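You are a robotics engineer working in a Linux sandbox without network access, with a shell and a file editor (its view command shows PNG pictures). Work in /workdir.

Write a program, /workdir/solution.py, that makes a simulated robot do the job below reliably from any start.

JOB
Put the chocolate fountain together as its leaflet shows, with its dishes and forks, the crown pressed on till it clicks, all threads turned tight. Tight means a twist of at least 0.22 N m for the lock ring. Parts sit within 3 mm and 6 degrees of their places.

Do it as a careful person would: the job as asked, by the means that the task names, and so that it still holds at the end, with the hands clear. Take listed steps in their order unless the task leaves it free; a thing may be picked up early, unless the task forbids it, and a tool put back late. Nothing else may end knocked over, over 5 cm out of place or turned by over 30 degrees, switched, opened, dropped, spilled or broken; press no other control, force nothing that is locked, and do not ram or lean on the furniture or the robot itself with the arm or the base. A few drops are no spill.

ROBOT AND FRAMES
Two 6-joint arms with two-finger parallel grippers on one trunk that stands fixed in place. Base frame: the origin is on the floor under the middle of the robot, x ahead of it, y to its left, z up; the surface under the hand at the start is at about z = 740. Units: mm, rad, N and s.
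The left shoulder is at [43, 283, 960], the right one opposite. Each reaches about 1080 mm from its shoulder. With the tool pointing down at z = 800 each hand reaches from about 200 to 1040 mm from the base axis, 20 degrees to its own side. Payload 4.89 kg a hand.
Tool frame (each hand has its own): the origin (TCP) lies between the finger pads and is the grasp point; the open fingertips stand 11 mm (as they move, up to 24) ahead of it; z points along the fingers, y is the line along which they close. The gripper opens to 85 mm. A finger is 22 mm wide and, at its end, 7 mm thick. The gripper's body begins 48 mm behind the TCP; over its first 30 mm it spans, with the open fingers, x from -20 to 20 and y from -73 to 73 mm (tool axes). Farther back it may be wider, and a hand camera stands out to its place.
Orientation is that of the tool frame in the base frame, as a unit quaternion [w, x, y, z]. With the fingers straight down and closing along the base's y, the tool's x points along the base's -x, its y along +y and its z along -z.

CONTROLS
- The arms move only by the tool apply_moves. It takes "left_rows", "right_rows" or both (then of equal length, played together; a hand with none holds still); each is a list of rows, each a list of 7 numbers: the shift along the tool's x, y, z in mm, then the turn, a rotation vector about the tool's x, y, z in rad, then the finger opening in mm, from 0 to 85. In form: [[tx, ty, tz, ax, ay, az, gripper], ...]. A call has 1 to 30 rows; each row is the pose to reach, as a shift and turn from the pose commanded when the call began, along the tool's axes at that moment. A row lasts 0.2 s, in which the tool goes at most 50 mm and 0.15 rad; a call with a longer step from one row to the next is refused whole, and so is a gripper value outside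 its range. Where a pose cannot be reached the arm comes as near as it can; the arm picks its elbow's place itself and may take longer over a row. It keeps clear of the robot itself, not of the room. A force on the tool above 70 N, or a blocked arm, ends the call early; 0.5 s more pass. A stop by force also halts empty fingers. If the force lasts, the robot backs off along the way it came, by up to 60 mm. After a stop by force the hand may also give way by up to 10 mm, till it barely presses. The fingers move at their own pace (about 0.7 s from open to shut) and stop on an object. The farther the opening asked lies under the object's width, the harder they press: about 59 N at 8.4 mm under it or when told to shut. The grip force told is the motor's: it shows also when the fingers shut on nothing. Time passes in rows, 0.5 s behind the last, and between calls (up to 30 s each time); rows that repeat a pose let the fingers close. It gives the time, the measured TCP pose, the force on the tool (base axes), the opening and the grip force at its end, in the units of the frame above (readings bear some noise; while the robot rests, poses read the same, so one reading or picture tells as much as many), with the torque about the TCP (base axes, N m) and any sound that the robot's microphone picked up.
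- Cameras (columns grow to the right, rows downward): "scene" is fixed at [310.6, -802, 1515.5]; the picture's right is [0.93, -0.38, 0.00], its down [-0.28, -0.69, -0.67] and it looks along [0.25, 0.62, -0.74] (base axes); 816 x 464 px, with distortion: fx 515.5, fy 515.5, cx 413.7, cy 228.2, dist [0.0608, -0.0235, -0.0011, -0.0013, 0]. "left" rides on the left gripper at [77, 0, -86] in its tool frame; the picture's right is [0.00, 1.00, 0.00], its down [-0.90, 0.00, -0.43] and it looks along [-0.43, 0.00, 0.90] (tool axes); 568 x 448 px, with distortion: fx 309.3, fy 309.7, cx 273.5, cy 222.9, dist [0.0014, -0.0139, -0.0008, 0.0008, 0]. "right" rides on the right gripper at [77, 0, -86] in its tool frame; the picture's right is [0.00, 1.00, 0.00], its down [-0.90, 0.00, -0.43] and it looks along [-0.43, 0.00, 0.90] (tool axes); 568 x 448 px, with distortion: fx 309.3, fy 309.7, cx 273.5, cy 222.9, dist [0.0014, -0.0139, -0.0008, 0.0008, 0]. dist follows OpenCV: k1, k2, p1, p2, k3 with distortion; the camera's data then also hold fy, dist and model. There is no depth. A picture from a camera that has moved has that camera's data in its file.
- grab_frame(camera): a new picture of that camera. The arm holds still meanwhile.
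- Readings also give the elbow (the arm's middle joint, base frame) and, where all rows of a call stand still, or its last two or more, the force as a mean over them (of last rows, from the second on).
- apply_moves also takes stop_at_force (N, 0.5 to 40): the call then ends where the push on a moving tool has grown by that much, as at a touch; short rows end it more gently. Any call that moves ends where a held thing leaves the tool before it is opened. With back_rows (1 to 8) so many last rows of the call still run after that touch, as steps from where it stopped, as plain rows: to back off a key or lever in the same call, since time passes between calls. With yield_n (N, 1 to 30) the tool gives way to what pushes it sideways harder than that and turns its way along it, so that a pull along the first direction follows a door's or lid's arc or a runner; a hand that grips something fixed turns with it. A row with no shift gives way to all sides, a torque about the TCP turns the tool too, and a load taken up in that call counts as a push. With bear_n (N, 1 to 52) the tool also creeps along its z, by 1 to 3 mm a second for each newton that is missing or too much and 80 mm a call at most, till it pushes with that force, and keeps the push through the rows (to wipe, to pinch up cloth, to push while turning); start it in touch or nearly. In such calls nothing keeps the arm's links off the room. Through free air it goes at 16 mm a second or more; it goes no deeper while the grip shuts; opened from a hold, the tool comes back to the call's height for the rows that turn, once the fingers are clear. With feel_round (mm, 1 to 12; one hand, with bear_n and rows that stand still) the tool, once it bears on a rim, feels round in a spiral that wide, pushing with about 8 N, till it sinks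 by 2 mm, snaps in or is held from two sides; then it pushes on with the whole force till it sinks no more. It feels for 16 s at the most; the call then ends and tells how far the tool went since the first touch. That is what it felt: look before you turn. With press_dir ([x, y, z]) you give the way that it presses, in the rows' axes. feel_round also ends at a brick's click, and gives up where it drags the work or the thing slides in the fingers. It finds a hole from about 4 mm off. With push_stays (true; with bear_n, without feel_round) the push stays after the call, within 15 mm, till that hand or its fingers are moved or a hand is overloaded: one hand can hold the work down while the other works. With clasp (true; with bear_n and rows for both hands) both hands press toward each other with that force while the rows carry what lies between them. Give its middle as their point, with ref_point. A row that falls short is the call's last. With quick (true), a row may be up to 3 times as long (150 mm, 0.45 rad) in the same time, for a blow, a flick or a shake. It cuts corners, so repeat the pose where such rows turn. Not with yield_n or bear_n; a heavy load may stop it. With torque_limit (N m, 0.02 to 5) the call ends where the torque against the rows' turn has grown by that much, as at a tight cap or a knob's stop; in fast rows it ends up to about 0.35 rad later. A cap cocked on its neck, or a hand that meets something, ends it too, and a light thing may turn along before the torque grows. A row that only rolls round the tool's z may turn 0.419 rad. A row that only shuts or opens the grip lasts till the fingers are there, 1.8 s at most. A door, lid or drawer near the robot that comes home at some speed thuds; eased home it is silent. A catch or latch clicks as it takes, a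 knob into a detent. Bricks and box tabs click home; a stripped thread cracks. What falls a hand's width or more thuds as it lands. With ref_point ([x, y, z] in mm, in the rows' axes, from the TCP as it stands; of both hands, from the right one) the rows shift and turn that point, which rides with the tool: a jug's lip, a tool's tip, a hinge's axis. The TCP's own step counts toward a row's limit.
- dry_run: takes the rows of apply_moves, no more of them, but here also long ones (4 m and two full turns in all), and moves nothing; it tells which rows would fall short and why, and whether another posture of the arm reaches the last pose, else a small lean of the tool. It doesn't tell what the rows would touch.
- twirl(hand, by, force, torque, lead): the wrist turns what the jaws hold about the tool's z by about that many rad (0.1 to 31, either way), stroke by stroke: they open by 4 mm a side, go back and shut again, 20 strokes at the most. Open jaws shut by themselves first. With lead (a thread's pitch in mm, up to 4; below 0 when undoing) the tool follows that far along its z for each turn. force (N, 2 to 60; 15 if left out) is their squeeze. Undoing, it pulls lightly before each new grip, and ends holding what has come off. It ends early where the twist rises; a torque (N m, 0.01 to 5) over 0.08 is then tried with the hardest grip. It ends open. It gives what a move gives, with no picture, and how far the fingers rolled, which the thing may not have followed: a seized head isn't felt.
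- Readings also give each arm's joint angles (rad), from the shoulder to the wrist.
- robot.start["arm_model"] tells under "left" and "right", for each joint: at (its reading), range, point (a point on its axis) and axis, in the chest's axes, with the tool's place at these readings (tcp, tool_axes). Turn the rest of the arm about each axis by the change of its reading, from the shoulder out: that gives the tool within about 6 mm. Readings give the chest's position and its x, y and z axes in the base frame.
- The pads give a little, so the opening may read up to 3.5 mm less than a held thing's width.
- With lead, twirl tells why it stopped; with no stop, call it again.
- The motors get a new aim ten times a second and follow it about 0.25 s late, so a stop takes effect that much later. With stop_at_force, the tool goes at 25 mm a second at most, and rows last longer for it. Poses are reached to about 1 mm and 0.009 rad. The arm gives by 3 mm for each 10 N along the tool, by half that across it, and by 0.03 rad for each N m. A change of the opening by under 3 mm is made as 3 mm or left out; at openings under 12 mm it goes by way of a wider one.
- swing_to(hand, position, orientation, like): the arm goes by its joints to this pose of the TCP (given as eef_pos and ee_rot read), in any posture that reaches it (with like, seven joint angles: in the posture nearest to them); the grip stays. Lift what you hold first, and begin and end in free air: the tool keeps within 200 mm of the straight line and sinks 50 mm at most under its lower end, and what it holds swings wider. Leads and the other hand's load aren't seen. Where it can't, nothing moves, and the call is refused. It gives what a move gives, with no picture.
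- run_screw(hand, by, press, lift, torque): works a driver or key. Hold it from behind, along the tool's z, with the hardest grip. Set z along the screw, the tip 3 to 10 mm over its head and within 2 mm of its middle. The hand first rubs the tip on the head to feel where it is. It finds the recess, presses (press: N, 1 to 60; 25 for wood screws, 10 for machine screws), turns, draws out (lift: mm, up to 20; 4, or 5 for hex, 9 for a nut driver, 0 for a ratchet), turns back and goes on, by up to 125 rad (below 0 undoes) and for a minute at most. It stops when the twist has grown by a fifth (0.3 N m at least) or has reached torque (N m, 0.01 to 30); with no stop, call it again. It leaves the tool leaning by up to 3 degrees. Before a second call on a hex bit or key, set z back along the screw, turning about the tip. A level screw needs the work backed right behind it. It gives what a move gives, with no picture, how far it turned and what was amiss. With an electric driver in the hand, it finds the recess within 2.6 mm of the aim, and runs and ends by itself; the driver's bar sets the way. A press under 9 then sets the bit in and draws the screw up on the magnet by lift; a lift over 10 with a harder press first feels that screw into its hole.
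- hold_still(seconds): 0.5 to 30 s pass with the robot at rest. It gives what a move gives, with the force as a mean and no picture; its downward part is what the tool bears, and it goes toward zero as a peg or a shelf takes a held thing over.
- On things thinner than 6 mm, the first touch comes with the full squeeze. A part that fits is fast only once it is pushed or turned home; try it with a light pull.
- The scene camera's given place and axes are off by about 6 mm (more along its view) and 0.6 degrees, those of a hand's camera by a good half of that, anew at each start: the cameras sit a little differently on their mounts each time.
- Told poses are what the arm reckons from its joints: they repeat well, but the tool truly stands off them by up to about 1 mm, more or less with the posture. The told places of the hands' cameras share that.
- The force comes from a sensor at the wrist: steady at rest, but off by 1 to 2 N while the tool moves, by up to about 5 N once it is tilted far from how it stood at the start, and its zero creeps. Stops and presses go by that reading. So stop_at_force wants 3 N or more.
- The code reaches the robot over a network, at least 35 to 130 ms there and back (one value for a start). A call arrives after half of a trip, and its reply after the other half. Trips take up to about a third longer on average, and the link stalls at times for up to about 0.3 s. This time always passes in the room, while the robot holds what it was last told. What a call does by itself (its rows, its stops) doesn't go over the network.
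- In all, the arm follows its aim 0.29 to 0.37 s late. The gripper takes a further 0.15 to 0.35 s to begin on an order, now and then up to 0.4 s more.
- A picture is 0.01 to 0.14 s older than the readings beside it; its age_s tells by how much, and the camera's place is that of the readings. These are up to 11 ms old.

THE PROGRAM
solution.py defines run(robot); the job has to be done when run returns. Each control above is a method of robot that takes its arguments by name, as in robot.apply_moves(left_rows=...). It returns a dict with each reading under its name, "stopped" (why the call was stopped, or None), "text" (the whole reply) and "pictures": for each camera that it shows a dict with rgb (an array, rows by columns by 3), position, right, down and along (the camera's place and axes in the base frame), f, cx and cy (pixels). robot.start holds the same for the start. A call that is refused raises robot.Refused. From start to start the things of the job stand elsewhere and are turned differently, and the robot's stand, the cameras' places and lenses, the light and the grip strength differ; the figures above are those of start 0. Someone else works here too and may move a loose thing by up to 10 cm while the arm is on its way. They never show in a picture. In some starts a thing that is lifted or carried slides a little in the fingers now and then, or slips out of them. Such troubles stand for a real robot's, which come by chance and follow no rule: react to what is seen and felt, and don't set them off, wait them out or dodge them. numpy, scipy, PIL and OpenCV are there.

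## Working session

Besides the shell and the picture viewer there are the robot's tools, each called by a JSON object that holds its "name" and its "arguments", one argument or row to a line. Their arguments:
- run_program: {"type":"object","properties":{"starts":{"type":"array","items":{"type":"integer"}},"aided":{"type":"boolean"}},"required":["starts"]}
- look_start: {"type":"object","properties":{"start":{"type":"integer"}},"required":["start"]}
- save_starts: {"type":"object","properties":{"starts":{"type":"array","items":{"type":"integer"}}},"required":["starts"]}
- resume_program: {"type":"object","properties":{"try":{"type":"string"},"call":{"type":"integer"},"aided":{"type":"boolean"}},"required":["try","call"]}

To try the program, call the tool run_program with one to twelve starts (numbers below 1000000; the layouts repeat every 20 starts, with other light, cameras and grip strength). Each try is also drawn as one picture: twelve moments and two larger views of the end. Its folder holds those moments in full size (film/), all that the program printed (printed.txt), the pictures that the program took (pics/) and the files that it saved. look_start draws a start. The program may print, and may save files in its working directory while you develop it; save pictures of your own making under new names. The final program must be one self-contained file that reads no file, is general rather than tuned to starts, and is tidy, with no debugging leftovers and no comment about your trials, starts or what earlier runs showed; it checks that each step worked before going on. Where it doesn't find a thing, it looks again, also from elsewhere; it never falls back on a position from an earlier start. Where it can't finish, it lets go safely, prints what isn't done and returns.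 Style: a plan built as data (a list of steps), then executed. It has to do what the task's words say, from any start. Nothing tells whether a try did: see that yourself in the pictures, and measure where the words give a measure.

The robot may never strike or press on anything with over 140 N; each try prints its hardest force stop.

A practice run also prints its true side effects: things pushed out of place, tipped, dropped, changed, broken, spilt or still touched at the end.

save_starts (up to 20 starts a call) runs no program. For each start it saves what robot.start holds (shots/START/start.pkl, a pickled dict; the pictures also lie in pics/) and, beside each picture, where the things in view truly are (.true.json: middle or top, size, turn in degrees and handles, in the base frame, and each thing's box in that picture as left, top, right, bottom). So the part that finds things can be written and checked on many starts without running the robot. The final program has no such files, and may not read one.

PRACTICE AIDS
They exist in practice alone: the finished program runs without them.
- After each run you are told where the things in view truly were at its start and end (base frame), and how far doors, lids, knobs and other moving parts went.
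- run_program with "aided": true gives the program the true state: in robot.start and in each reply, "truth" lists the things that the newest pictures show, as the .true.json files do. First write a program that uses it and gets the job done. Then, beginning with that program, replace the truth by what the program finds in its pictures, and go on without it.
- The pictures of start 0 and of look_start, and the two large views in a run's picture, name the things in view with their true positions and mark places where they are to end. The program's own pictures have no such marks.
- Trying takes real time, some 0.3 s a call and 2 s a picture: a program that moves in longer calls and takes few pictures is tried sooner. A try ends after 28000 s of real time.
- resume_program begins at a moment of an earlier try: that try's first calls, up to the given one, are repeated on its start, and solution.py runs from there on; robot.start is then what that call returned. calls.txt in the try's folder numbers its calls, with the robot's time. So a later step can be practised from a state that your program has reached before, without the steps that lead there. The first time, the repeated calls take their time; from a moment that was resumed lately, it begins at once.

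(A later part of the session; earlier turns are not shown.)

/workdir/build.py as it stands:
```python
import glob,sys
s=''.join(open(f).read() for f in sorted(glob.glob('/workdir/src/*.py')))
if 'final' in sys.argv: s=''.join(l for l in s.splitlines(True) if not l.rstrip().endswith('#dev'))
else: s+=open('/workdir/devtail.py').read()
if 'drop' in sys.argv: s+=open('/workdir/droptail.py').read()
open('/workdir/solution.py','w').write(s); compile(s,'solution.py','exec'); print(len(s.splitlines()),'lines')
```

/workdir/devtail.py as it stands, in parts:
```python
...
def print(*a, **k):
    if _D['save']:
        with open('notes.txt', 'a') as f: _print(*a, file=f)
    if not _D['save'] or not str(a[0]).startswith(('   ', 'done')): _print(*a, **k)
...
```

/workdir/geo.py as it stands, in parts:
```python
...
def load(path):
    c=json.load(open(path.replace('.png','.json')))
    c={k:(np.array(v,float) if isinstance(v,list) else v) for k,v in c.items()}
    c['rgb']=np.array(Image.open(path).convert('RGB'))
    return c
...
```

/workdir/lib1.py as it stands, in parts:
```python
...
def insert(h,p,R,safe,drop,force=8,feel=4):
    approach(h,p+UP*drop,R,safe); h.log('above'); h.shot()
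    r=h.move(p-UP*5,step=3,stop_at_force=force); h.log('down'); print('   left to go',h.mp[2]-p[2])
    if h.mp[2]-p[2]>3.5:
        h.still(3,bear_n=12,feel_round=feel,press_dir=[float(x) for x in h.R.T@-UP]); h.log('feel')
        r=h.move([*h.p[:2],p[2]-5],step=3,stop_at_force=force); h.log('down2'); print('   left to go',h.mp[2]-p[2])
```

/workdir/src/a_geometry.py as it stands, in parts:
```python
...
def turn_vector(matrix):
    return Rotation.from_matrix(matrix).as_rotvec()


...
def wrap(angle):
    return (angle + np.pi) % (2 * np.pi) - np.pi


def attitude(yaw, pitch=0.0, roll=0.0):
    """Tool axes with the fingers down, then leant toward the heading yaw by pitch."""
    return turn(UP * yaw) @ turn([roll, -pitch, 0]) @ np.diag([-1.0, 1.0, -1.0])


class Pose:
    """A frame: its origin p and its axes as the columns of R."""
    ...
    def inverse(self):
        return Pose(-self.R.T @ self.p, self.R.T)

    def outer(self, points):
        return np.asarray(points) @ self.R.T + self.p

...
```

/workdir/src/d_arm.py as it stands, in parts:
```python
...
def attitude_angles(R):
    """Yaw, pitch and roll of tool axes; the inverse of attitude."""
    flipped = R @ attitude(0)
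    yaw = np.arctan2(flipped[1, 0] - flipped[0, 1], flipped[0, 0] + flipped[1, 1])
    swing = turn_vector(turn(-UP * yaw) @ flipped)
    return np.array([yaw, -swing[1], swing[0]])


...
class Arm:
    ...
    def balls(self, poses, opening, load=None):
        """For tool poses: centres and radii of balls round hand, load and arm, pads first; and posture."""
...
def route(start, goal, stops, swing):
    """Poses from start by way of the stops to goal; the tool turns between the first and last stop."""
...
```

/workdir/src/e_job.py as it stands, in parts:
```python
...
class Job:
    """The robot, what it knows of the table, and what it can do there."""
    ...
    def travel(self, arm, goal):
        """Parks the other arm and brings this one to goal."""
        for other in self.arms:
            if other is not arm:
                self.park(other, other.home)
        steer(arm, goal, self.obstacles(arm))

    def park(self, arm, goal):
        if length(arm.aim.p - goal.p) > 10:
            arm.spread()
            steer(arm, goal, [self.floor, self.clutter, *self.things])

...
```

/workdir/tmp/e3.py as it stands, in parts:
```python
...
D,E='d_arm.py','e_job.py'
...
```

```bash
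cd /workdir; cat > tmp/endcheck.py <<'E'
import numpy as np
def check(D):
    for s,(b,yaw,dishes,forks) in D.items():
        best=None
        for y in yaw+np.arange(-0.5,0.51,0.1):
            a=np.radians(y); R=np.array([[np.cos(a),-np.sin(a)],[np.sin(a),np.cos(a)]])
            e=lambda P,S:[min(np.linalg.norm((np.array(p)-b)@R-q) for q in S) for p in P]
            d=e(dishes,[(-83,-68.2),(83,-68.2)]); f=e(forks,[(-94,80),(-94,38),(94,80),(94,38)])
            if best is None or max(d+f)<best[0]: best=(max(d+f),np.round(d,1),np.round(f,1))
        print(s,'dishes',best[1],'forks',best[2])
if __name__=='__main__': check({
360:((692,-38),-91,[(626,46),(622,-119)],[(732,56),(774,54),(727,-133),(769,-134)]),
361:((614,-16),170,[(543,66),(708,37)],[(692,-111),(507,-78),(514,-36),(700,-69)]),
362:((662,-92),-179,[(743,-23),(577,-25)],[(757,-128),(757,-171),(568,-131),(569,-172)]),
363:((662,-27),2,[(746,-92),(581,-97)],[(565,51),(566,8),(754,13),(753,56)]),
364:((594,63),-177,[(507,126),(673,135)],[(690,30),(691,-12),(502,21),(503,-22)]),
365:((538,107),-2,[(452,42),(618,35)],[(633,141),(447,190),(635,182),(445,148)]),
366:((645,-91),-91,[(576,-173),(579,-7)],[(727,1),(685,2),(681,-186),(723,-187)]),
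367:((723,-35),-93,[(660,51),(652,-114)],[(798,-133),(807,55),(766,58),(756,-131)]),
368:((733,-80),-90,[(665,-162),(665,3)],[(813,14),(771,14),(813,-174),(770,-174)]),
369:((546,-140),-86,[(472,-61),(484,-226)],[(590,-231),(578,-43),(632,-229),(620,-40)])})
E
python3 tmp/endcheck.py; ls runs/031_start360/film; cat mont.py; python3 -c "
from PIL import Image; print(Image.open('runs/031_start360/film.png').size)"
```

```text
360 dishes [0.6 0.4] forks [0.9 0.2 0.9 0.9]
361 dishes [1.3 0.5] forks [0.6 0.5 1.2 0.9]
362 dishes [1.2 1.2] forks [1.  0.2 0.5 1.1]
363 dishes [1.2 0.6] forks [1.1 0.9 1.1 0.6]
364 dishes [1.1 0.5] forks [0.3 0.9 0.7 1.2]
365 dishes [0.4 0.4] forks [0.5 1.  1.  1.1]
366 dishes [0.7 0.8] forks [0.7 0.5 0.5 0.7]
367 dishes [1.2 1.2] forks [0.6 0.4 1.1 0.6]
368 dishes [0.9 0.4] forks [0.6 0.5 0.6 0.5]
369 dishes [0.8 1.4] forks [0.5 0.8 0.3 1.2]
00_0s.png
01_24s.png
02_53s.png
03_98s.png
04_118s.png
05_155s.png
06_185s.png
07_312s.png
08_366s.png
09_433s.png
10_537s.png
11_601s.png
import sys
from PIL import Image, ImageDraw
def mont(files,out,cols=3,scale=1.0,rot=False,crop=None):
    ims=[Image.open(f).convert('RGB') for f in files]
    if crop: ims=[i.crop(crop) for i in ims]
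    if rot: ims=[i.rotate(180) for i in ims]
    ims=[i.resize((int(i.width*scale),int(i.height*scale)),Image.LANCZOS) for i in ims]
    w=max(i.width for i in ims);h=max(i.height for i in ims)
    W=Image.new('RGB',(w*cols,h*((len(ims)+cols-1)//cols)))
    for k,i in enumerate(ims):
        ImageDraw.Draw(i).text((3,3),files[k].split('/')[-1],fill=(255,255,0))
        W.paste(i,((k%cols)*w,(k//cols)*h))
    W.save(out)
if __name__=='__main__':
    mont(sys.argv[5:],sys.argv[1],int(sys.argv[2]),float(sys.argv[3]),sys.argv[4]=='r')
(1280, 1000)
```

View /workdir/runs/031_start368/film.png

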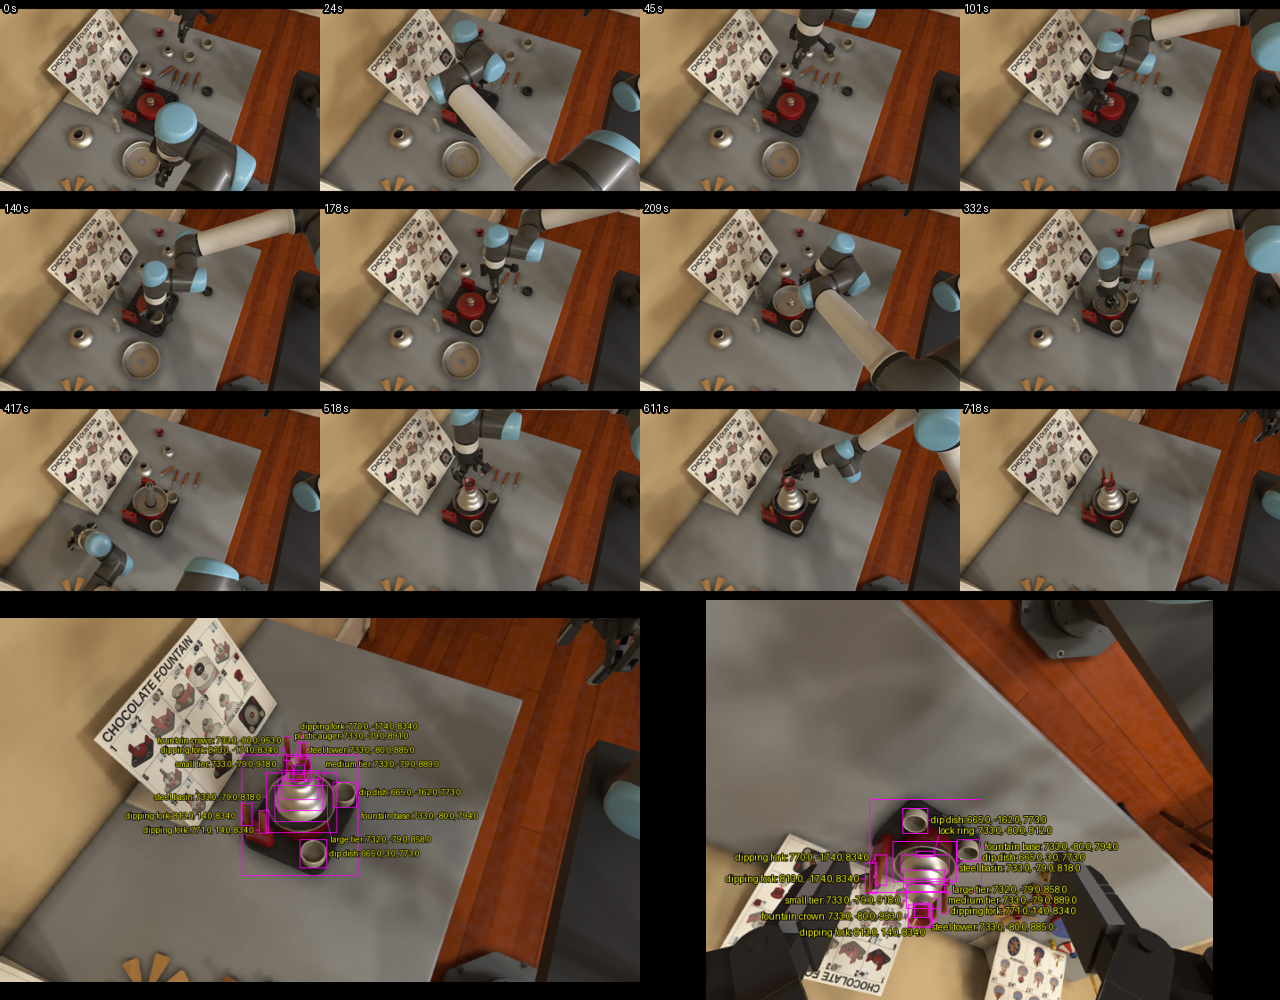

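{"name": "run_program", "arguments": {
  "starts": [370,371,372,373,374,375,376,377,378,379]
}}

```text
start 370: the program ran to its end; ended at 624 s after 261 calls; force stops 0; side effects: none; picture: runs/032_start370/film.png
truly, at the start (base frame, mm): fountain base middle [566.0, -103.0, 794.0], turned -89.0 degrees; dip dish middle [348.0, -206.0, 757.0], turned 18.0 degrees; dip dish middle [603.0, -481.0, 757.0], turned 175.0 degrees; steel basin middle [548.0, 113.0, 756.0], turned -87.0 degrees; plastic auger middle [671.0, 47.0, 797.0], turned -91.0 degrees; steel tower middle [724.0, -111.0, 806.0], turned -103.0 degrees; large tier middle [811.0, 108.0, 757.0], turned -21.0 degrees; medium tier middle [706.0, -317.0, 756.0], turned -81.0 degrees; small tier middle [708.0, -472.0, 755.0], turned -94.0 degrees; dipping fork middle [398.0, -343.0, 746.0], turned 165.0 degrees; dipping fork middle [504.0, -389.0, 746.0], turned 169.0 degrees; dipping fork middle [565.0, -365.0, 746.0], turned 179.0 degrees; dipping fork middle [612.0, -308.0, 746.0], turned -166.0 degrees; lock ring middle [498.0, -567.0, 747.0], turned 166.0 degrees; fountain crown middle [689.0, -608.0, 752.0], turned -41.0 degrees; short red candle middle [546.0, 266.0, 771.0], turned -90.0 degrees
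truly, at the end (base frame, mm): fountain base middle [566.0, -104.0, 794.0], turned -88.0 degrees; dip dish middle [501.0, -188.0, 773.0], turned 52.0 degrees; dip dish middle [496.0, -23.0, 773.0], turned 160.0 degrees; steel basin middle [566.0, -103.0, 818.0], turned -90.0 degrees; plastic auger middle [566.0, -104.0, 891.0], turned -92.0 degrees; steel tower middle [566.0, -104.0, 885.0], turned -103.0 degrees; large tier middle [566.0, -103.0, 858.0], turned -51.0 degrees; medium tier middle [566.0, -104.0, 889.0], turned -85.0 degrees; small tier middle [566.0, -104.0, 918.0], turned -91.0 degrees; dipping fork middle [606.0, -197.0, 834.0], turned 28.0 degrees; dipping fork middle [602.0, -9.0, 834.0], turned -28.0 degrees; dipping fork middle [648.0, -196.0, 834.0], turned 28.0 degrees; dipping fork middle [643.0, -7.0, 834.0], turned -17.0 degrees; fountain crown middle [566.0, -104.0, 953.0], turned -42.0 degrees
done: find the base and the parts
done: dish 1 into its well
done: dish 2 into its well
done: basin over the boss
done: lock ring onto the boss
done: lock ring turned tight
done: auger onto the drive pin
done: tower over the auger
done: large tier onto the tower
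done: medium tier onto the tower
done: small tier onto the tower
done: crown onto the tower
done: crown pressed till it clicks
done: fork 1 into its holder
done: fork 2 into its holder
done: fork 3 into its holder
done: fork 4 into its holder
done: all looked over
done: hands clear

start 371: the program ran to its end; ended at 620 s after 261 calls; force stops 0; side effects: none; picture: runs/032_start371/film.png
truly, at the start (base frame, mm): fountain base middle [601.0, -105.0, 794.0], turned -178.0 degrees; dip dish middle [750.0, -604.0, 757.0], turned 176.0 degrees; dip dish middle [474.0, -341.0, 757.0], turned -161.0 degrees; steel basin middle [604.0, 137.0, 756.0], turned -110.0 degrees; plastic auger middle [800.0, 17.0, 797.0], turned -104.0 degrees; steel tower middle [803.0, -128.0, 806.0], turned -119.0 degrees; large tier middle [803.0, 156.0, 757.0], turned 109.0 degrees; medium tier middle [801.0, -270.0, 756.0], turned -84.0 degrees; small tier middle [548.0, -548.0, 755.0], turned 140.0 degrees; dipping fork middle [547.0, -320.0, 746.0], turned 178.0 degrees; dipping fork middle [615.0, -327.0, 746.0], turned -175.0 degrees; dipping fork middle [661.0, -330.0, 746.0], turned -179.0 degrees; dipping fork middle [720.0, -340.0, 746.0], turned 177.0 degrees; lock ring middle [768.0, -475.0, 747.0], turned -17.0 degrees; fountain crown middle [865.0, -471.0, 752.0], turned -33.0 degrees; candle cup middle [578.0, 283.0, 753.0], turned 0.0 degrees
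truly, at the end (base frame, mm): fountain base middle [600.0, -105.0, 794.0], turned -178.0 degrees; dip dish middle [515.0, -39.0, 773.0], turned 172.0 degrees; dip dish middle [682.0, -34.0, 773.0], turned -116.0 degrees; steel basin middle [600.0, -105.0, 818.0], turned -105.0 degrees; plastic auger middle [600.0, -105.0, 891.0], turned -104.0 degrees; steel tower middle [600.0, -106.0, 885.0], turned -119.0 degrees; large tier middle [599.0, -105.0, 858.0], turned 93.0 degrees; medium tier middle [600.0, -106.0, 889.0], turned -69.0 degrees; small tier middle [601.0, -105.0, 918.0], turned 140.0 degrees; dipping fork middle [696.0, -183.0, 834.0], turned 42.0 degrees; dipping fork middle [507.0, -145.0, 834.0], turned -27.0 degrees; dipping fork middle [508.0, -188.0, 834.0], turned -15.0 degrees; dipping fork middle [695.0, -140.0, 834.0], turned -109.0 degrees; lock ring middle [600.0, -105.0, 812.0], turned -28.0 degrees; fountain crown middle [600.0, -106.0, 953.0], turned -33.0 degrees
done: find the base and the parts
done: dish 1 into its well
done: dish 2 into its well
done: basin over the boss
done: lock ring onto the boss
done: lock ring turned tight
done: auger onto the drive pin
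done: tower over the auger
done: large tier onto the tower
done: medium tier onto the tower
done: small tier onto the tower
done: crown onto the tower
done: crown pressed till it clicks
done: fork 1 into its holder
done: fork 2 into its holder
done: fork 3 into its holder
done: fork 4 into its holder
done: all looked over
done: hands clear

start 372: the program ran to its end; ended at 666 s after 276 calls; force stops 0; side effects: none; picture: runs/032_start372/film.png
truly, at the start (base frame, mm): fountain base middle [688.0, 32.0, 794.0], turned -80.0 degrees; dip dish middle [634.0, -479.0, 757.0], turned 97.0 degrees; dip dish middle [701.0, -393.0, 757.0], turned 25.0 degrees; steel basin middle [720.0, 272.0, 756.0], turned -89.0 degrees; plastic auger middle [856.0, 191.0, 797.0], turned -87.0 degrees; steel tower middle [844.0, 254.0, 806.0], turned -106.0 degrees; large tier middle [964.0, 271.0, 757.0], turned -21.0 degrees; medium tier middle [812.0, -413.0, 756.0], turned -16.0 degrees; small tier middle [876.0, -8.0, 755.0], turned 78.0 degrees; dipping fork middle [627.0, -250.0, 746.0], turned 172.0 degrees; dipping fork middle [669.0, -244.0, 746.0], turned -179.0 degrees; dipping fork middle [845.0, -141.0, 746.0], turned 175.0 degrees; dipping fork middle [731.0, -232.0, 746.0], turned 165.0 degrees; lock ring middle [557.0, -157.0, 747.0], turned -129.0 degrees; fountain crown middle [972.0, -367.0, 752.0], turned -158.0 degrees; candle cup middle [628.0, 383.0, 753.0], turned 0.0 degrees
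truly, at the end (base frame, mm): fountain base middle [688.0, 32.0, 794.0], turned -80.0 degrees; dip dish middle [635.0, -62.0, 773.0], turned 127.0 degrees; dip dish middle [606.0, 102.0, 773.0], turned 11.0 degrees; steel basin middle [688.0, 32.0, 818.0], turned -91.0 degrees; plastic auger middle [688.0, 32.0, 891.0], turned -90.0 degrees; steel tower middle [688.0, 32.0, 885.0], turned -106.0 degrees; large tier middle [688.0, 32.0, 858.0], turned -21.0 degrees; medium tier middle [688.0, 32.0, 889.0], turned -18.0 degrees; small tier middle [688.0, 32.0, 918.0], turned 76.0 degrees; dipping fork middle [708.0, 132.0, 834.0], turned -25.0 degrees; dipping fork middle [783.0, -47.0, 834.0], turned 29.0 degrees; dipping fork middle [749.0, 139.0, 834.0], turned -22.0 degrees; dipping fork middle [741.0, -54.0, 834.0], turned 42.0 degrees; lock ring middle [688.0, 32.0, 812.0], turned -139.0 degrees; fountain crown middle [688.0, 32.0, 953.0], turned -162.0 degrees
done: find the base and the parts
done: dish 1 into its well
done: dish 2 into its well
done: basin over the boss
done: lock ring onto the boss
done: lock ring turned tight
done: auger onto the drive pin
done: tower over the auger
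done: large tier onto the tower
done: medium tier onto the tower
done: small tier onto the tower
  the crown is not where it was
done: crown onto the tower
done: crown pressed till it clicks
done: fork 1 into its holder
done: fork 2 into its holder
done: fork 3 into its holder
done: fork 4 into its holder
done: all looked over
done: hands clear

start 373: the program ran to its end; ended at 686 s after 272 calls; force stops 0; side effects: none; picture: runs/032_start373/film.png
truly, at the start (base frame, mm): fountain base middle [484.0, 77.0, 794.0], turned -16.0 degrees; dip dish middle [740.0, 13.0, 757.0], turned -174.0 degrees; dip dish middle [482.0, -369.0, 757.0], turned -72.0 degrees; steel basin middle [547.0, 313.0, 756.0], turned -89.0 degrees; plastic auger middle [678.0, 272.0, 797.0], turned -66.0 degrees; steel tower middle [671.0, 337.0, 806.0], turned -17.0 degrees; large tier middle [884.0, 292.0, 757.0], turned -7.0 degrees; medium tier middle [718.0, -179.0, 756.0], turned -177.0 degrees; small tier middle [719.0, -424.0, 755.0], turned -100.0 degrees; dipping fork middle [415.0, -153.0, 746.0], turned -173.0 degrees; dipping fork middle [539.0, -197.0, 746.0], turned -180.0 degrees; dipping fork middle [576.0, -161.0, 746.0], turned -173.0 degrees; dipping fork middle [620.0, -169.0, 746.0], turned -174.0 degrees; lock ring middle [616.0, -285.0, 747.0], turned -155.0 degrees; fountain crown middle [767.0, -319.0, 752.0], turned -26.0 degrees; short red candle middle [546.0, 466.0, 771.0], turned -90.0 degrees
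truly, at the end (base frame, mm): fountain base middle [483.0, 77.0, 794.0], turned -16.0 degrees; dip dish middle [544.0, -11.0, 773.0], turned -99.0 degrees; dip dish middle [385.0, 35.0, 773.0], turned -42.0 degrees; steel basin middle [483.0, 78.0, 818.0], turned -89.0 degrees; plastic auger middle [483.0, 77.0, 891.0], turned -66.0 degrees; steel tower middle [483.0, 77.0, 885.0], turned -16.0 degrees; large tier middle [483.0, 77.0, 858.0], turned -54.0 degrees; medium tier middle [483.0, 77.0, 889.0], turned -177.0 degrees; small tier middle [483.0, 77.0, 918.0], turned -100.0 degrees; dipping fork middle [415.0, 180.0, 834.0], turned 50.0 degrees; dipping fork middle [403.0, 140.0, 834.0], turned 43.0 degrees; dipping fork middle [585.0, 87.0, 834.0], turned 126.0 degrees; dipping fork middle [596.0, 128.0, 834.0], turned -55.0 degrees; lock ring middle [483.0, 77.0, 812.0], turned -166.0 degrees; fountain crown middle [483.0, 77.0, 953.0], turned -27.0 degrees
done: find the base and the parts
done: dish 1 into its well
done: dish 2 into its well
done: basin over the boss
done: lock ring onto the boss
done: lock ring turned tight
done: auger onto the drive pin
  the tower slipped out of the fingers
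done: tower over the auger
done: large tier onto the tower
done: medium tier onto the tower
done: small tier onto the tower
done: crown onto the tower
done: crown pressed till it clicks
done: fork 1 into its holder
done: fork 2 into its holder
done: fork 3 into its holder
done: fork 4 into its holder
done: all looked over
done: hands clear

start 374: the program ran to its end; ended at 691 s after 272 calls; force stops 0; side effects: none; picture: runs/032_start374/film.png
truly, at the start (base frame, mm): fountain base middle [651.0, 13.0, 794.0], turned -98.0 degrees; dip dish middle [804.0, -302.0, 757.0], turned -73.0 degrees; dip dish middle [586.0, -454.0, 757.0], turned -30.0 degrees; steel basin middle [601.0, 248.0, 756.0], turned -89.0 degrees; plastic auger middle [758.0, 231.0, 797.0], turned -52.0 degrees; steel tower middle [839.0, 211.0, 806.0], turned 39.0 degrees; large tier middle [866.0, 318.0, 757.0], turned -90.0 degrees; medium tier middle [402.0, -171.0, 756.0], turned 22.0 degrees; small tier middle [810.0, -186.0, 755.0], turned -16.0 degrees; dipping fork middle [524.0, -207.0, 746.0], turned 154.0 degrees; dipping fork middle [621.0, -215.0, 746.0], turned 167.0 degrees; dipping fork middle [679.0, -221.0, 746.0], turned 178.0 degrees; dipping fork middle [728.0, -217.0, 746.0], turned 169.0 degrees; lock ring middle [773.0, -410.0, 747.0], turned -80.0 degrees; fountain crown middle [908.0, -380.0, 752.0], turned -16.0 degrees; candle cup middle [578.0, 383.0, 753.0], turned 0.0 degrees
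truly, at the end (base frame, mm): fountain base middle [650.0, 12.0, 794.0], turned -97.0 degrees; dip dish middle [571.0, -61.0, 773.0], turned -43.0 degrees; dip dish middle [593.0, 103.0, 773.0], turned -61.0 degrees; steel basin middle [649.0, 11.0, 818.0], turned -90.0 degrees; plastic auger middle [649.0, 12.0, 891.0], turned -52.0 degrees; steel tower middle [650.0, 12.0, 885.0], turned 24.0 degrees; large tier middle [650.0, 11.0, 858.0], turned -90.0 degrees; medium tier middle [650.0, 11.0, 889.0], turned 36.0 degrees; small tier middle [650.0, 12.0, 918.0], turned -16.0 degrees; dipping fork middle [740.0, 95.0, 834.0], turned -42.0 degrees; dipping fork middle [699.0, 100.0, 834.0], turned -30.0 degrees; dipping fork middle [675.0, -86.0, 834.0], turned 27.0 degrees; dipping fork middle [717.0, -92.0, 834.0], turned 18.0 degrees; lock ring middle [650.0, 12.0, 812.0], turned -48.0 degrees; fountain crown middle [650.0, 12.0, 953.0], turned -16.0 degrees
done: find the base and the parts
done: dish 1 into its well
done: dish 2 into its well
done: basin over the boss
done: lock ring onto the boss
done: lock ring turned tight
done: auger onto the drive pin
done: tower over the auger
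done: large tier onto the tower
done: medium tier onto the tower
done: small tier onto the tower
done: crown onto the tower
done: crown pressed till it clicks
done: fork 1 into its holder
done: fork 2 into its holder
done: fork 3 into its holder
done: fork 4 into its holder
done: all looked over
done: hands clear

start 375: the program ran to its end; ended at 662 s after 262 calls; force stops 0; side effects: none; picture: runs/032_start375/film.png
truly, at the start (base frame, mm): fountain base middle [455.0, 20.0, 794.0], turned 5.0 degrees; dip dish middle [458.0, -427.0, 757.0], turned -178.0 degrees; dip dish middle [629.0, -365.0, 757.0], turned 89.0 degrees; steel basin middle [528.0, 256.0, 756.0], turned -15.0 degrees; plastic auger middle [732.0, 190.0, 797.0], turned -61.0 degrees; steel tower middle [716.0, -7.0, 806.0], turned -44.0 degrees; large tier middle [840.0, 289.0, 757.0], turned 68.0 degrees; medium tier middle [710.0, -177.0, 756.0], turned -102.0 degrees; small tier middle [717.0, -294.0, 755.0], turned -89.0 degrees; dipping fork middle [466.0, -232.0, 746.0], turned -177.0 degrees; dipping fork middle [521.0, -242.0, 746.0], turned 179.0 degrees; dipping fork middle [576.0, -189.0, 746.0], turned -178.0 degrees; dipping fork middle [616.0, -197.0, 746.0], turned -172.0 degrees; lock ring middle [557.0, -455.0, 747.0], turned -135.0 degrees; fountain crown middle [907.0, -325.0, 752.0], turned -89.0 degrees; short red candle middle [546.0, 416.0, 771.0], turned -90.0 degrees
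truly, at the end (base frame, mm): fountain base middle [455.0, 20.0, 794.0], turned 4.0 degrees; dip dish middle [544.0, -42.0, 773.0], turned 151.0 degrees; dip dish middle [378.0, -54.0, 773.0], turned 149.0 degrees; steel basin middle [454.0, 20.0, 818.0], turned -16.0 degrees; plastic auger middle [455.0, 20.0, 891.0], turned -61.0 degrees; steel tower middle [455.0, 20.0, 885.0], turned -44.0 degrees; large tier middle [454.0, 20.0, 858.0], turned 69.0 degrees; medium tier middle [454.0, 20.0, 889.0], turned -86.0 degrees; small tier middle [455.0, 21.0, 918.0], turned -89.0 degrees; dipping fork middle [358.0, 50.0, 834.0], turned 61.0 degrees; dipping fork middle [355.0, 92.0, 834.0], turned 57.0 degrees; dipping fork middle [546.0, 65.0, 834.0], turned 120.0 degrees; dipping fork middle [542.0, 107.0, 834.0], turned -54.0 degrees; lock ring middle [455.0, 20.0, 812.0], turned -102.0 degrees; fountain crown middle [455.0, 20.0, 953.0], turned -89.0 degrees
done: find the base and the parts
done: dish 1 into its well
done: dish 2 into its well
done: basin over the boss
done: lock ring onto the boss
done: lock ring turned tight
done: auger onto the drive pin
done: tower over the auger
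done: large tier onto the tower
done: medium tier onto the tower
done: small tier onto the tower
done: crown onto the tower
done: crown pressed till it clicks
done: fork 1 into its holder
done: fork 2 into its holder
done: fork 3 into its holder
done: fork 4 into its holder
done: all looked over
done: hands clear

start 376: the program ran to its end; ended at 642 s after 261 calls; force stops 0; side effects: none; picture: runs/032_start376/film.png
truly, at the start (base frame, mm): fountain base middle [541.0, -75.0, 794.0], turned -92.0 degrees; dip dish middle [448.0, -425.0, 757.0], turned 79.0 degrees; dip dish middle [341.0, -173.0, 757.0], turned 143.0 degrees; steel basin middle [617.0, 175.0, 756.0], turned -96.0 degrees; plastic auger middle [735.0, 42.0, 797.0], turned -69.0 degrees; steel tower middle [740.0, -54.0, 806.0], turned 39.0 degrees; large tier middle [846.0, 188.0, 757.0], turned -88.0 degrees; medium tier middle [719.0, -307.0, 756.0], turned -86.0 degrees; small tier middle [656.0, -568.0, 755.0], turned 57.0 degrees; dipping fork middle [429.0, -309.0, 746.0], turned -162.0 degrees; dipping fork middle [496.0, -304.0, 746.0], turned 164.0 degrees; dipping fork middle [577.0, -285.0, 746.0], turned -172.0 degrees; dipping fork middle [631.0, -321.0, 746.0], turned 170.0 degrees; lock ring middle [616.0, -460.0, 747.0], turned 54.0 degrees; fountain crown middle [715.0, -430.0, 752.0], turned 119.0 degrees; short red candle middle [546.0, 316.0, 771.0], turned -90.0 degrees
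truly, at the end (base frame, mm): fountain base middle [541.0, -75.0, 794.0], turned -92.0 degrees; dip dish middle [475.0, 9.0, 773.0], turned 63.0 degrees; dip dish middle [471.0, -156.0, 773.0], turned 159.0 degrees; steel basin middle [541.0, -76.0, 818.0], turned -92.0 degrees; plastic auger middle [542.0, -75.0, 891.0], turned -69.0 degrees; steel tower middle [541.0, -75.0, 885.0], turned 38.0 degrees; large tier middle [540.0, -75.0, 858.0], turned -88.0 degrees; medium tier middle [541.0, -75.0, 889.0], turned -71.0 degrees; small tier middle [541.0, -75.0, 918.0], turned 87.0 degrees; dipping fork middle [576.0, -170.0, 834.0], turned 32.0 degrees; dipping fork middle [618.0, -172.0, 834.0], turned 27.0 degrees; dipping fork middle [582.0, 18.0, 834.0], turned -38.0 degrees; dipping fork middle [624.0, 16.0, 834.0], turned -41.0 degrees; lock ring middle [541.0, -75.0, 812.0], turned 96.0 degrees; fountain crown middle [541.0, -75.0, 953.0], turned 120.0 degrees
done: find the base and the parts
done: dish 1 into its well
done: dish 2 into its well
done: basin over the boss
done: lock ring onto the boss
done: lock ring turned tight
done: auger onto the drive pin
done: tower over the auger
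done: large tier onto the tower
done: medium tier onto the tower
done: small tier onto the tower
done: crown onto the tower
done: crown pressed till it clicks
done: fork 1 into its holder
done: fork 2 into its holder
done: fork 3 into its holder
done: fork 4 into its holder
done: all looked over
done: hands clear

start 377: the program ran to its end; ended at 681 s after 278 calls; force stops 0; side effects: none; picture: runs/032_start377/film.png
truly, at the start (base frame, mm): fountain base middle [457.0, 12.0, 794.0], turned -96.0 degrees; dip dish middle [610.0, -479.0, 757.0], turned 155.0 degrees; dip dish middle [435.0, -376.0, 757.0], turned -105.0 degrees; steel basin middle [603.0, 278.0, 756.0], turned -101.0 degrees; plastic auger middle [655.0, 86.0, 797.0], turned -70.0 degrees; steel tower middle [716.0, -51.0, 806.0], turned 177.0 degrees; large tier middle [848.0, 262.0, 757.0], turned -17.0 degrees; medium tier middle [738.0, -182.0, 756.0], turned -91.0 degrees; small tier middle [690.0, -293.0, 755.0], turned -98.0 degrees; dipping fork middle [391.0, -209.0, 746.0], turned 160.0 degrees; dipping fork middle [462.0, -221.0, 746.0], turned 178.0 degrees; dipping fork middle [498.0, -222.0, 746.0], turned -179.0 degrees; dipping fork middle [577.0, -254.0, 746.0], turned 168.0 degrees; lock ring middle [823.0, -377.0, 747.0], turned 42.0 degrees; fountain crown middle [766.0, -463.0, 752.0], turned -102.0 degrees; candle cup middle [478.0, 383.0, 753.0], turned 0.0 degrees
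truly, at the end (base frame, mm): fountain base middle [457.0, 12.0, 794.0], turned -96.0 degrees; dip dish middle [397.0, 101.0, 773.0], turned 141.0 degrees; dip dish middle [381.0, -63.0, 773.0], turned -60.0 degrees; steel basin middle [456.0, 11.0, 818.0], turned -100.0 degrees; plastic auger middle [457.0, 12.0, 891.0], turned -71.0 degrees; steel tower middle [456.0, 12.0, 885.0], turned 177.0 degrees; large tier middle [456.0, 12.0, 858.0], turned -17.0 degrees; medium tier middle [456.0, 12.0, 889.0], turned -76.0 degrees; small tier middle [457.0, 11.0, 918.0], turned -99.0 degrees; dipping fork middle [391.0, -209.0, 746.0], turned 160.0 degrees; dipping fork middle [526.0, -90.0, 834.0], turned 26.0 degrees; dipping fork middle [546.0, 97.0, 834.0], turned -58.0 degrees; lock ring middle [457.0, 12.0, 812.0], turned 72.0 degrees; fountain crown middle [456.0, 12.0, 953.0], turned -101.0 degrees
done: find the base and the parts
done: dish 1 into its well
done: dish 2 into its well
done: basin over the boss
  the lock ring is not where it was
done: lock ring onto the boss
done: lock ring turned tight
done: auger onto the drive pin
done: tower over the auger
done: large tier onto the tower
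done: medium tier onto the tower
done: small tier onto the tower
done: crown onto the tower
done: crown pressed till it clicks
done: fork 1 into its holder
done: fork 2 into its holder
done: fork 3 into its holder
  the arm fell short of its goal
  the arm fell short of its goal
  the arm fell short of its goal
  the arm fell short of its goal
  the arm fell short of its goal
  the arm fell short of its goal
  the arm fell short of its goal
  the arm fell short of its goal
  the arm fell short of its goal
  the arm fell short of its goal
Stopped: the arm fell short of its goal. Not done: fork 4 into its holder; all looked over

start 378: the program ran to its end; ended at 642 s after 263 calls; force stops 0; side effects: none; picture: runs/032_start378/film.png
truly, at the start (base frame, mm): fountain base middle [618.0, 16.0, 794.0], turned -99.0 degrees; dip dish middle [536.0, -346.0, 757.0], turned 126.0 degrees; dip dish middle [555.0, -457.0, 757.0], turned 18.0 degrees; steel basin middle [539.0, 257.0, 756.0], turned 2.0 degrees; plastic auger middle [729.0, 222.0, 797.0], turned -59.0 degrees; steel tower middle [747.0, 308.0, 806.0], turned -165.0 degrees; large tier middle [857.0, 300.0, 757.0], turned 86.0 degrees; medium tier middle [744.0, -227.0, 756.0], turned -91.0 degrees; small tier middle [826.0, -347.0, 755.0], turned -60.0 degrees; dipping fork middle [473.0, -205.0, 746.0], turned 178.0 degrees; dipping fork middle [538.0, -209.0, 746.0], turned 161.0 degrees; dipping fork middle [606.0, -241.0, 746.0], turned -180.0 degrees; dipping fork middle [656.0, -248.0, 746.0], turned 171.0 degrees; lock ring middle [349.0, -156.0, 747.0], turned -158.0 degrees; fountain crown middle [720.0, -492.0, 752.0], turned 17.0 degrees; short red candle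 middle [596.0, 416.0, 771.0], turned -90.0 degrees
truly, at the end (base frame, mm): fountain base middle [618.0, 16.0, 794.0], turned -99.0 degrees; dip dish middle [537.0, -56.0, 773.0], turned 159.0 degrees; dip dish middle [563.0, 109.0, 773.0], turned -12.0 degrees; steel basin middle [617.0, 15.0, 818.0], turned 3.0 degrees; plastic auger middle [617.0, 16.0, 891.0], turned -59.0 degrees; steel tower middle [617.0, 16.0, 885.0], turned -165.0 degrees; large tier middle [617.0, 17.0, 858.0], turned 86.0 degrees; medium tier middle [618.0, 16.0, 889.0], turned -75.0 degrees; small tier middle [618.0, 16.0, 918.0], turned -44.0 degrees; dipping fork middle [670.0, 103.0, 834.0], turned -34.0 degrees; dipping fork middle [712.0, 96.0, 834.0], turned 114.0 degrees; dipping fork middle [681.0, -90.0, 834.0], turned 14.0 degrees; dipping fork middle [640.0, -83.0, 834.0], turned 19.0 degrees; lock ring middle [618.0, 16.0, 812.0], turned -146.0 degrees; fountain crown middle [617.0, 16.0, 953.0], turned 33.0 degrees
done: find the base and the parts
done: dish 1 into its well
done: dish 2 into its well
done: basin over the boss
done: lock ring onto the boss
done: lock ring turned tight
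done: auger onto the drive pin
done: tower over the auger
done: large tier onto the tower
done: medium tier onto the tower
done: small tier onto the tower
done: crown onto the tower
done: crown pressed till it clicks
done: fork 1 into its holder
done: fork 2 into its holder
done: fork 3 into its holder
done: fork 4 into its holder
done: all looked over
done: hands clear

start 379: the program ran to its end; ended at 643 s after 261 calls; force stops 0; side effects: none; picture: runs/032_start379/film.png
truly, at the start (base frame, mm): fountain base middle [650.0, 30.0, 794.0], turned -89.0 degrees; dip dish middle [452.0, -112.0, 757.0], turned -6.0 degrees; dip dish middle [504.0, -441.0, 757.0], turned -130.0 degrees; steel basin middle [671.0, 250.0, 756.0], turned -84.0 degrees; plastic auger middle [855.0, 105.0, 797.0], turned -128.0 degrees; steel tower middle [814.0, -11.0, 806.0], turned -132.0 degrees; large tier middle [923.0, 250.0, 757.0], turned 100.0 degrees; medium tier middle [811.0, -154.0, 756.0], turned -90.0 degrees; small tier middle [937.0, -462.0, 755.0], turned -129.0 degrees; dipping fork middle [542.0, -218.0, 746.0], turned -154.0 degrees; dipping fork middle [618.0, -176.0, 746.0], turned 167.0 degrees; dipping fork middle [677.0, -174.0, 746.0], turned 173.0 degrees; dipping fork middle [728.0, -206.0, 746.0], turned -172.0 degrees; lock ring middle [669.0, -502.0, 747.0], turned 118.0 degrees; fountain crown middle [793.0, -273.0, 752.0], turned -44.0 degrees; short red candle middle [646.0, 416.0, 771.0], turned -90.0 degrees
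truly, at the end (base frame, mm): fountain base middle [650.0, 30.0, 794.0], turned -89.0 degrees; dip dish middle [583.0, -54.0, 773.0], turned -7.0 degrees; dip dish middle [580.0, 112.0, 773.0], turned -145.0 degrees; steel basin middle [649.0, 29.0, 818.0], turned -79.0 degrees; plastic auger middle [650.0, 30.0, 891.0], turned -128.0 degrees; steel tower middle [650.0, 30.0, 885.0], turned -133.0 degrees; large tier middle [650.0, 30.0, 858.0], turned 101.0 degrees; medium tier middle [650.0, 30.0, 889.0], turned -90.0 degrees; small tier middle [650.0, 30.0, 918.0], turned -84.0 degrees; dipping fork middle [728.0, 125.0, 834.0], turned -20.0 degrees; dipping fork middle [688.0, -64.0, 834.0], turned 30.0 degrees; dipping fork middle [730.0, -63.0, 834.0], turned 22.0 degrees; dipping fork middle [686.0, 124.0, 834.0], turned -24.0 degrees; lock ring middle [650.0, 30.0, 812.0], turned -173.0 degrees; fountain crown middle [650.0, 30.0, 953.0], turned -44.0 degrees
done: find the base and the parts
done: dish 1 into its well
done: dish 2 into its well
done: basin over the boss
done: lock ring onto the boss
done: lock ring turned tight
done: auger onto the drive pin
done: tower over the auger
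done: large tier onto the tower
done: medium tier onto the tower
done: small tier onto the tower
done: crown onto the tower
done: crown pressed till it clicks
done: fork 1 into its holder
done: fork 2 into its holder
done: fork 3 into its holder
done: fork 4 into its holder
done: all looked over
done: hands clear
```

```bash
cd /workdir; tail -50 runs/032_start377/calls.txt | tr '\n' ';'; cat > solution.py <<'E'
def run(robot):
    print(robot.start.get('text'))
E
```

```text
229 593.5 s apply_moves;230 595.1 s apply_moves;231 597.4 s apply_moves;232 597.5 s grab_frame;233 603.5 s apply_moves;234 603.6 s grab_frame;235 605.1 s apply_moves;236 607.6 s apply_moves;237 607.7 s grab_frame;238 609.9 s apply_moves;239 611.5 s apply_moves;240 618.4 s apply_moves;241 618.5 s grab_frame;242 621.4 s apply_moves;243 626.1 s apply_moves;244 627.7 s apply_moves;245 630.0 s apply_moves;246 630.1 s grab_frame;247 637.1 s apply_moves;248 638.2 s apply_moves;249 639.3 s apply_moves;250 640.8 s apply_moves;251 641.9 s apply_moves;252 642.9 s apply_moves;253 644.4 s apply_moves;254 645.5 s apply_moves;255 646.6 s apply_moves;256 648.1 s apply_moves;257 649.2 s apply_moves;258 650.3 s apply_moves;259 651.8 s apply_moves;260 652.8 s apply_moves;261 653.9 s apply_moves;262 655.4 s apply_moves;263 656.5 s apply_moves;264 657.5 s apply_moves;265 659.1 s apply_moves;266 660.1 s apply_moves;267 661.2 s apply_moves;268 662.7 s apply_moves;269 663.8 s apply_moves;270 664.9 s apply_moves;271 666.4 s apply_moves;272 667.5 s apply_moves;273 668.5 s apply_moves;274 670.1 s apply_moves;275 671.2 s apply_moves;276 672.2 s apply_moves;277 674.6 s apply_moves;278 680.5 s apply_moves;
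```

{"name": "resume_program", "arguments": {
  "try": "032_start377",
  "call": 250
}}

```text
start 377: the program ran to its end; ended at 641 s after 0 calls; force stops 0; side effects: none; picture: runs/033_start377/film.png
truly, at the start (base frame, mm): fountain base middle [457.0, 12.0, 794.0], turned -96.0 degrees; dip dish middle [610.0, -479.0, 757.0], turned 155.0 degrees; dip dish middle [435.0, -376.0, 757.0], turned -105.0 degrees; steel basin middle [603.0, 278.0, 756.0], turned -101.0 degrees; plastic auger middle [655.0, 86.0, 797.0], turned -70.0 degrees; steel tower middle [716.0, -51.0, 806.0], turned 177.0 degrees; large tier middle [848.0, 262.0, 757.0], turned -17.0 degrees; medium tier middle [738.0, -182.0, 756.0], turned -91.0 degrees; small tier middle [690.0, -293.0, 755.0], turned -98.0 degrees; dipping fork middle [391.0, -209.0, 746.0], turned 160.0 degrees; dipping fork middle [462.0, -221.0, 746.0], turned 178.0 degrees; dipping fork middle [498.0, -222.0, 746.0], turned -179.0 degrees; dipping fork middle [577.0, -254.0, 746.0], turned 168.0 degrees; lock ring middle [823.0, -377.0, 747.0], turned 42.0 degrees; fountain crown middle [766.0, -463.0, 752.0], turned -102.0 degrees; candle cup middle [478.0, 383.0, 753.0], turned 0.0 degrees
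truly, at the end (base frame, mm): fountain base middle [457.0, 12.0, 794.0], turned -96.0 degrees; dip dish middle [397.0, 101.0, 773.0], turned 141.0 degrees; dip dish middle [381.0, -63.0, 773.0], turned -60.0 degrees; steel basin middle [456.0, 11.0, 818.0], turned -100.0 degrees; plastic auger middle [457.0, 12.0, 891.0], turned -71.0 degrees; steel tower middle [456.0, 12.0, 885.0], turned 177.0 degrees; large tier middle [456.0, 12.0, 858.0], turned -17.0 degrees; medium tier middle [456.0, 12.0, 889.0], turned -76.0 degrees; small tier middle [457.0, 11.0, 918.0], turned -99.0 degrees; dipping fork middle [391.0, -209.0, 746.0], turned 160.0 degrees; dipping fork middle [526.0, -90.0, 834.0], turned 26.0 degrees; dipping fork middle [546.0, 97.0, 834.0], turned -58.0 degrees; lock ring middle [457.0, 12.0, 812.0], turned 72.0 degrees; fountain crown middle [456.0, 12.0, 953.0], turned -101.0 degrees; short red candle middle [546.0, 508.0, 771.0], turned -90.0 degrees; short red candle middle [546.0, 554.0, 771.0], turned -90.0 degrees
clock: 640.8
left_eef_pos: [421.6, 519.5, 1100.9]
left_ee_rot: [0.002, 0.003, 1.0, 0.0]
left_force: [0.3, -0.3, 0.2]
left_wrist_torque: [0.06, 0.05, -0.02]
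left_width: 85.3
left_finger_force: 0.0
left_joint angles: [-0.635, -0.34, 0.0, 1.958, 1.62, 1.569, -0.642]
left_elbow: [-49.9, 330.1, 1361.0]
right_eef_pos: [374.9, -249.2, 811.2]
right_ee_rot: [-0.166, 0.784, 0.55, 0.233]
right_force: [1.0, 2.0, 0.7]
right_wrist_torque: [-0.28, 0.07, 0.04]
right_width: 27.3
right_finger_force: 0.1
right_joint angles: [-0.344, 0.031, 0.0, 2.782, 2.813, 0.99, 1.576]
right_elbow: [75.2, -418.0, 1385.1]
right hand out of reach, approached as far as the arm can: row 1 (row 1: the arm would meet the robot's body; short by 3.0 mm and 0.035 rad)
right joints allow a turn about the tool's z of: [1.396, -4.538]
chest position: [-0.1, -0.1, 960.0]
chest axes: [[1.0, 0.0, 0.0], [0.0, 1.0, 0.0], [0.0, 0.0, 1.0]]
```

```bash
cd /workdir; python3 build.py final; cat >> solution.py <<'E'


def run(robot):
    import pickle
    job = Job(robot)
    left, right = job.arms
    job.park(left, left.home)
    job.travel(right, Pose([520, -300, 1000], attitude(0)))
    rng, data = np.random.default_rng(1), []
    while len(data) < 2500:
        pose = Pose(rng.uniform([280, -680, 755], [720, 380, 1150]), attitude(rng.uniform(-np.pi, np.pi), rng.uniform(-1.15, 1.15)))
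        _, _, _, spare, roll = right.balls([pose], 30)
        wrist = pose.outer([0, 0, -242])
        if spare[0] < -35 or abs(roll[0]) > 2.4 or wrist[0] > 420 or (spare[0] > 90 and rng.random() < 0.7):
            continue
        way = route(right.aim, pose, [right.aim.p, pose.p], np.r_[wrap(attitude_angles(pose.R)[0]), attitude_angles(pose.R)[1:]])
        way = way[::-max(1, len(way) // 5)][::-1]
        steps = [right.aim.inverse() @ p for p in way]
        try:
            text = robot.dry_run(right_rows=[[*s.p, *turn_vector(s.R), 30] for s in steps])['text']
        except robot.Refused as e:
            text = 'REFUSED ' + str(e)
        data.append((pose.p, pose.R, len(steps), spare[0], text))
        if len(data) < 5: print(len(steps), spare, text)
    pickle.dump(data, open('reach.pkl', 'wb'))
E
```

```text
1824 lines
```

{"name": "run_program", "arguments": {
  "starts": [377],
  "aided": true
}}

```text
start 377: the program ran to its end; ended at 385 s after 2502 calls; force stops 0; side effects: none; picture: runs/034_start377/film.png
truly, at the start (base frame, mm): fountain base middle [457.0, 12.0, 794.0], turned -96.0 degrees; dip dish middle [610.0, -479.0, 757.0], turned 155.0 degrees; dip dish middle [435.0, -376.0, 757.0], turned -105.0 degrees; steel basin middle [603.0, 278.0, 756.0], turned -101.0 degrees; plastic auger middle [655.0, 86.0, 797.0], turned -70.0 degrees; steel tower middle [716.0, -51.0, 806.0], turned 177.0 degrees; large tier middle [848.0, 262.0, 757.0], turned -17.0 degrees; medium tier middle [738.0, -182.0, 756.0], turned -91.0 degrees; small tier middle [690.0, -293.0, 755.0], turned -98.0 degrees; dipping fork middle [391.0, -209.0, 746.0], turned 160.0 degrees; dipping fork middle [462.0, -221.0, 746.0],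 turned 178.0 degrees; dipping fork middle [498.0, -222.0, 746.0], turned -179.0 degrees; dipping fork middle [577.0, -254.0, 746.0], turned 168.0 degrees; lock ring middle [823.0, -377.0, 747.0], turned 42.0 degrees; fountain crown middle [766.0, -463.0, 752.0], turned -102.0 degrees; candle cup middle [478.0, 383.0, 753.0], turned 0.0 degrees
truly, at the end (base frame, mm): fountain base middle [457.0, 12.0, 794.0], turned -96.0 degrees; dip dish middle [610.0, -479.0, 757.0], turned 155.0 degrees; dip dish middle [435.0, -376.0, 757.0], turned -105.0 degrees; steel basin middle [603.0, 278.0, 756.0], turned -101.0 degrees; plastic auger middle [655.0, 86.0, 797.0], turned -70.0 degrees; steel tower middle [716.0, -51.0, 806.0], turned 177.0 degrees; large tier middle [848.0, 262.0, 757.0], turned -17.0 degrees; medium tier middle [738.0, -182.0, 756.0], turned -91.0 degrees; small tier middle [690.0, -293.0, 755.0], turned -98.0 degrees; dipping fork middle [391.0, -209.0, 746.0], turned 160.0 degrees; dipping fork middle [462.0, -221.0, 746.0], turned 178.0 degrees; dipping fork middle [498.0, -222.0, 746.0], turned -179.0 degrees; dipping fork middle [577.0, -254.0, 746.0], turned 168.0 degrees; lock ring middle [823.0, -377.0, 747.0], turned 42.0 degrees; fountain crown middle [766.0, -463.0, 752.0], turned -102.0 degrees; short red candle middle [546.0, 508.0, 771.0], turned -90.0 degrees
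6 [55.46427258] every row is in reach
7 [82.98248775] every row is in reach
6 [62.727185] every row is in reach
6 [-21.49411358] every row is in reach
```

```bash
cd /workdir; python3 build.py final; cat > tmp/reach.py <<'E'
import pickle,re,collections,sys,numpy as np
sys.path.insert(0,'/workdir')
from solution import *
np.set_printoptions(precision=0,suppress=True,linewidth=200)
D=pickle.load(open('/workdir/runs/034_start377/reach.pkl','rb'))
C=collections.Counter(); ex={}
for p,R,n,sp,t in D:
    k=re.sub(r'[\d.]+','#',t)[:110]; C[k]+=1; ex[k]=t
for k,c in C.most_common(12): print(c,ex[k][:420])
E
python3 tmp/reach.py
```

```text
1824 lines
2249 every row is in reach
80 right hand would fall short: row 6 (row 6: the arm would meet the robot's body; short by 53.0 mm and 0.14 rad; no clear posture reaches the last pose from here; it does with the tool turned by [-0.105, -0.227, -0.017] rad about the base axes)
63 right hand would fall short: row 7 (row 7: the arm would meet the other arm; short by 7.0 mm and 0.0 rad; no clear posture reaches the last pose from here; it does with the tool turned by [-0.087, 0.227, -0.105] rad about the base axes)
36 right hand would fall short: row 5, 6 (row 5: joint 6 at its end (1 is at the shoulder); short by 8.0 mm and 0.052 rad; another posture of the arm reaches the last pose)
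22 right hand would fall short: row 5 (row 5: joint 3 at its end (1 is at the shoulder); short by 34.0 mm and 0.035 rad; no clear posture reaches the last pose from here; it does with the tool turned by [0.524, -0.052, 0.0] rad about the base axes)
18 right hand would fall short: row 6 (row 6: the arm would meet the robot's body; short by 26.0 mm and 0.052 rad; another posture of the arm reaches the last pose)
14 right hand would fall short: row 4, 5 (row 4: the arm would meet the robot's body; short by 28.0 mm and 0.157 rad; no clear posture reaches the last pose from here; it does with the tool turned by [-0.07, -0.087, -0.244] rad about the base axes)
8 right hand would fall short: row 8, 9 (row 8: the arm would meet the robot's body; short by 7.0 mm and 0.017 rad; another posture of the arm reaches the last pose)
6 right hand would fall short: row 4, 5, 6 (row 4: the arm would meet the robot's body; short by 27.0 mm and 0.052 rad; no clear posture reaches the last pose from here; it does with the tool turned by [-0.209, 0.087, -0.122] rad about the base axes)
4 right hand would fall short: row 4, 5 (row 4: the arm would meet the other arm; short by 17.0 mm and 0.035 rad; no clear posture reaches the last pose from here)
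```

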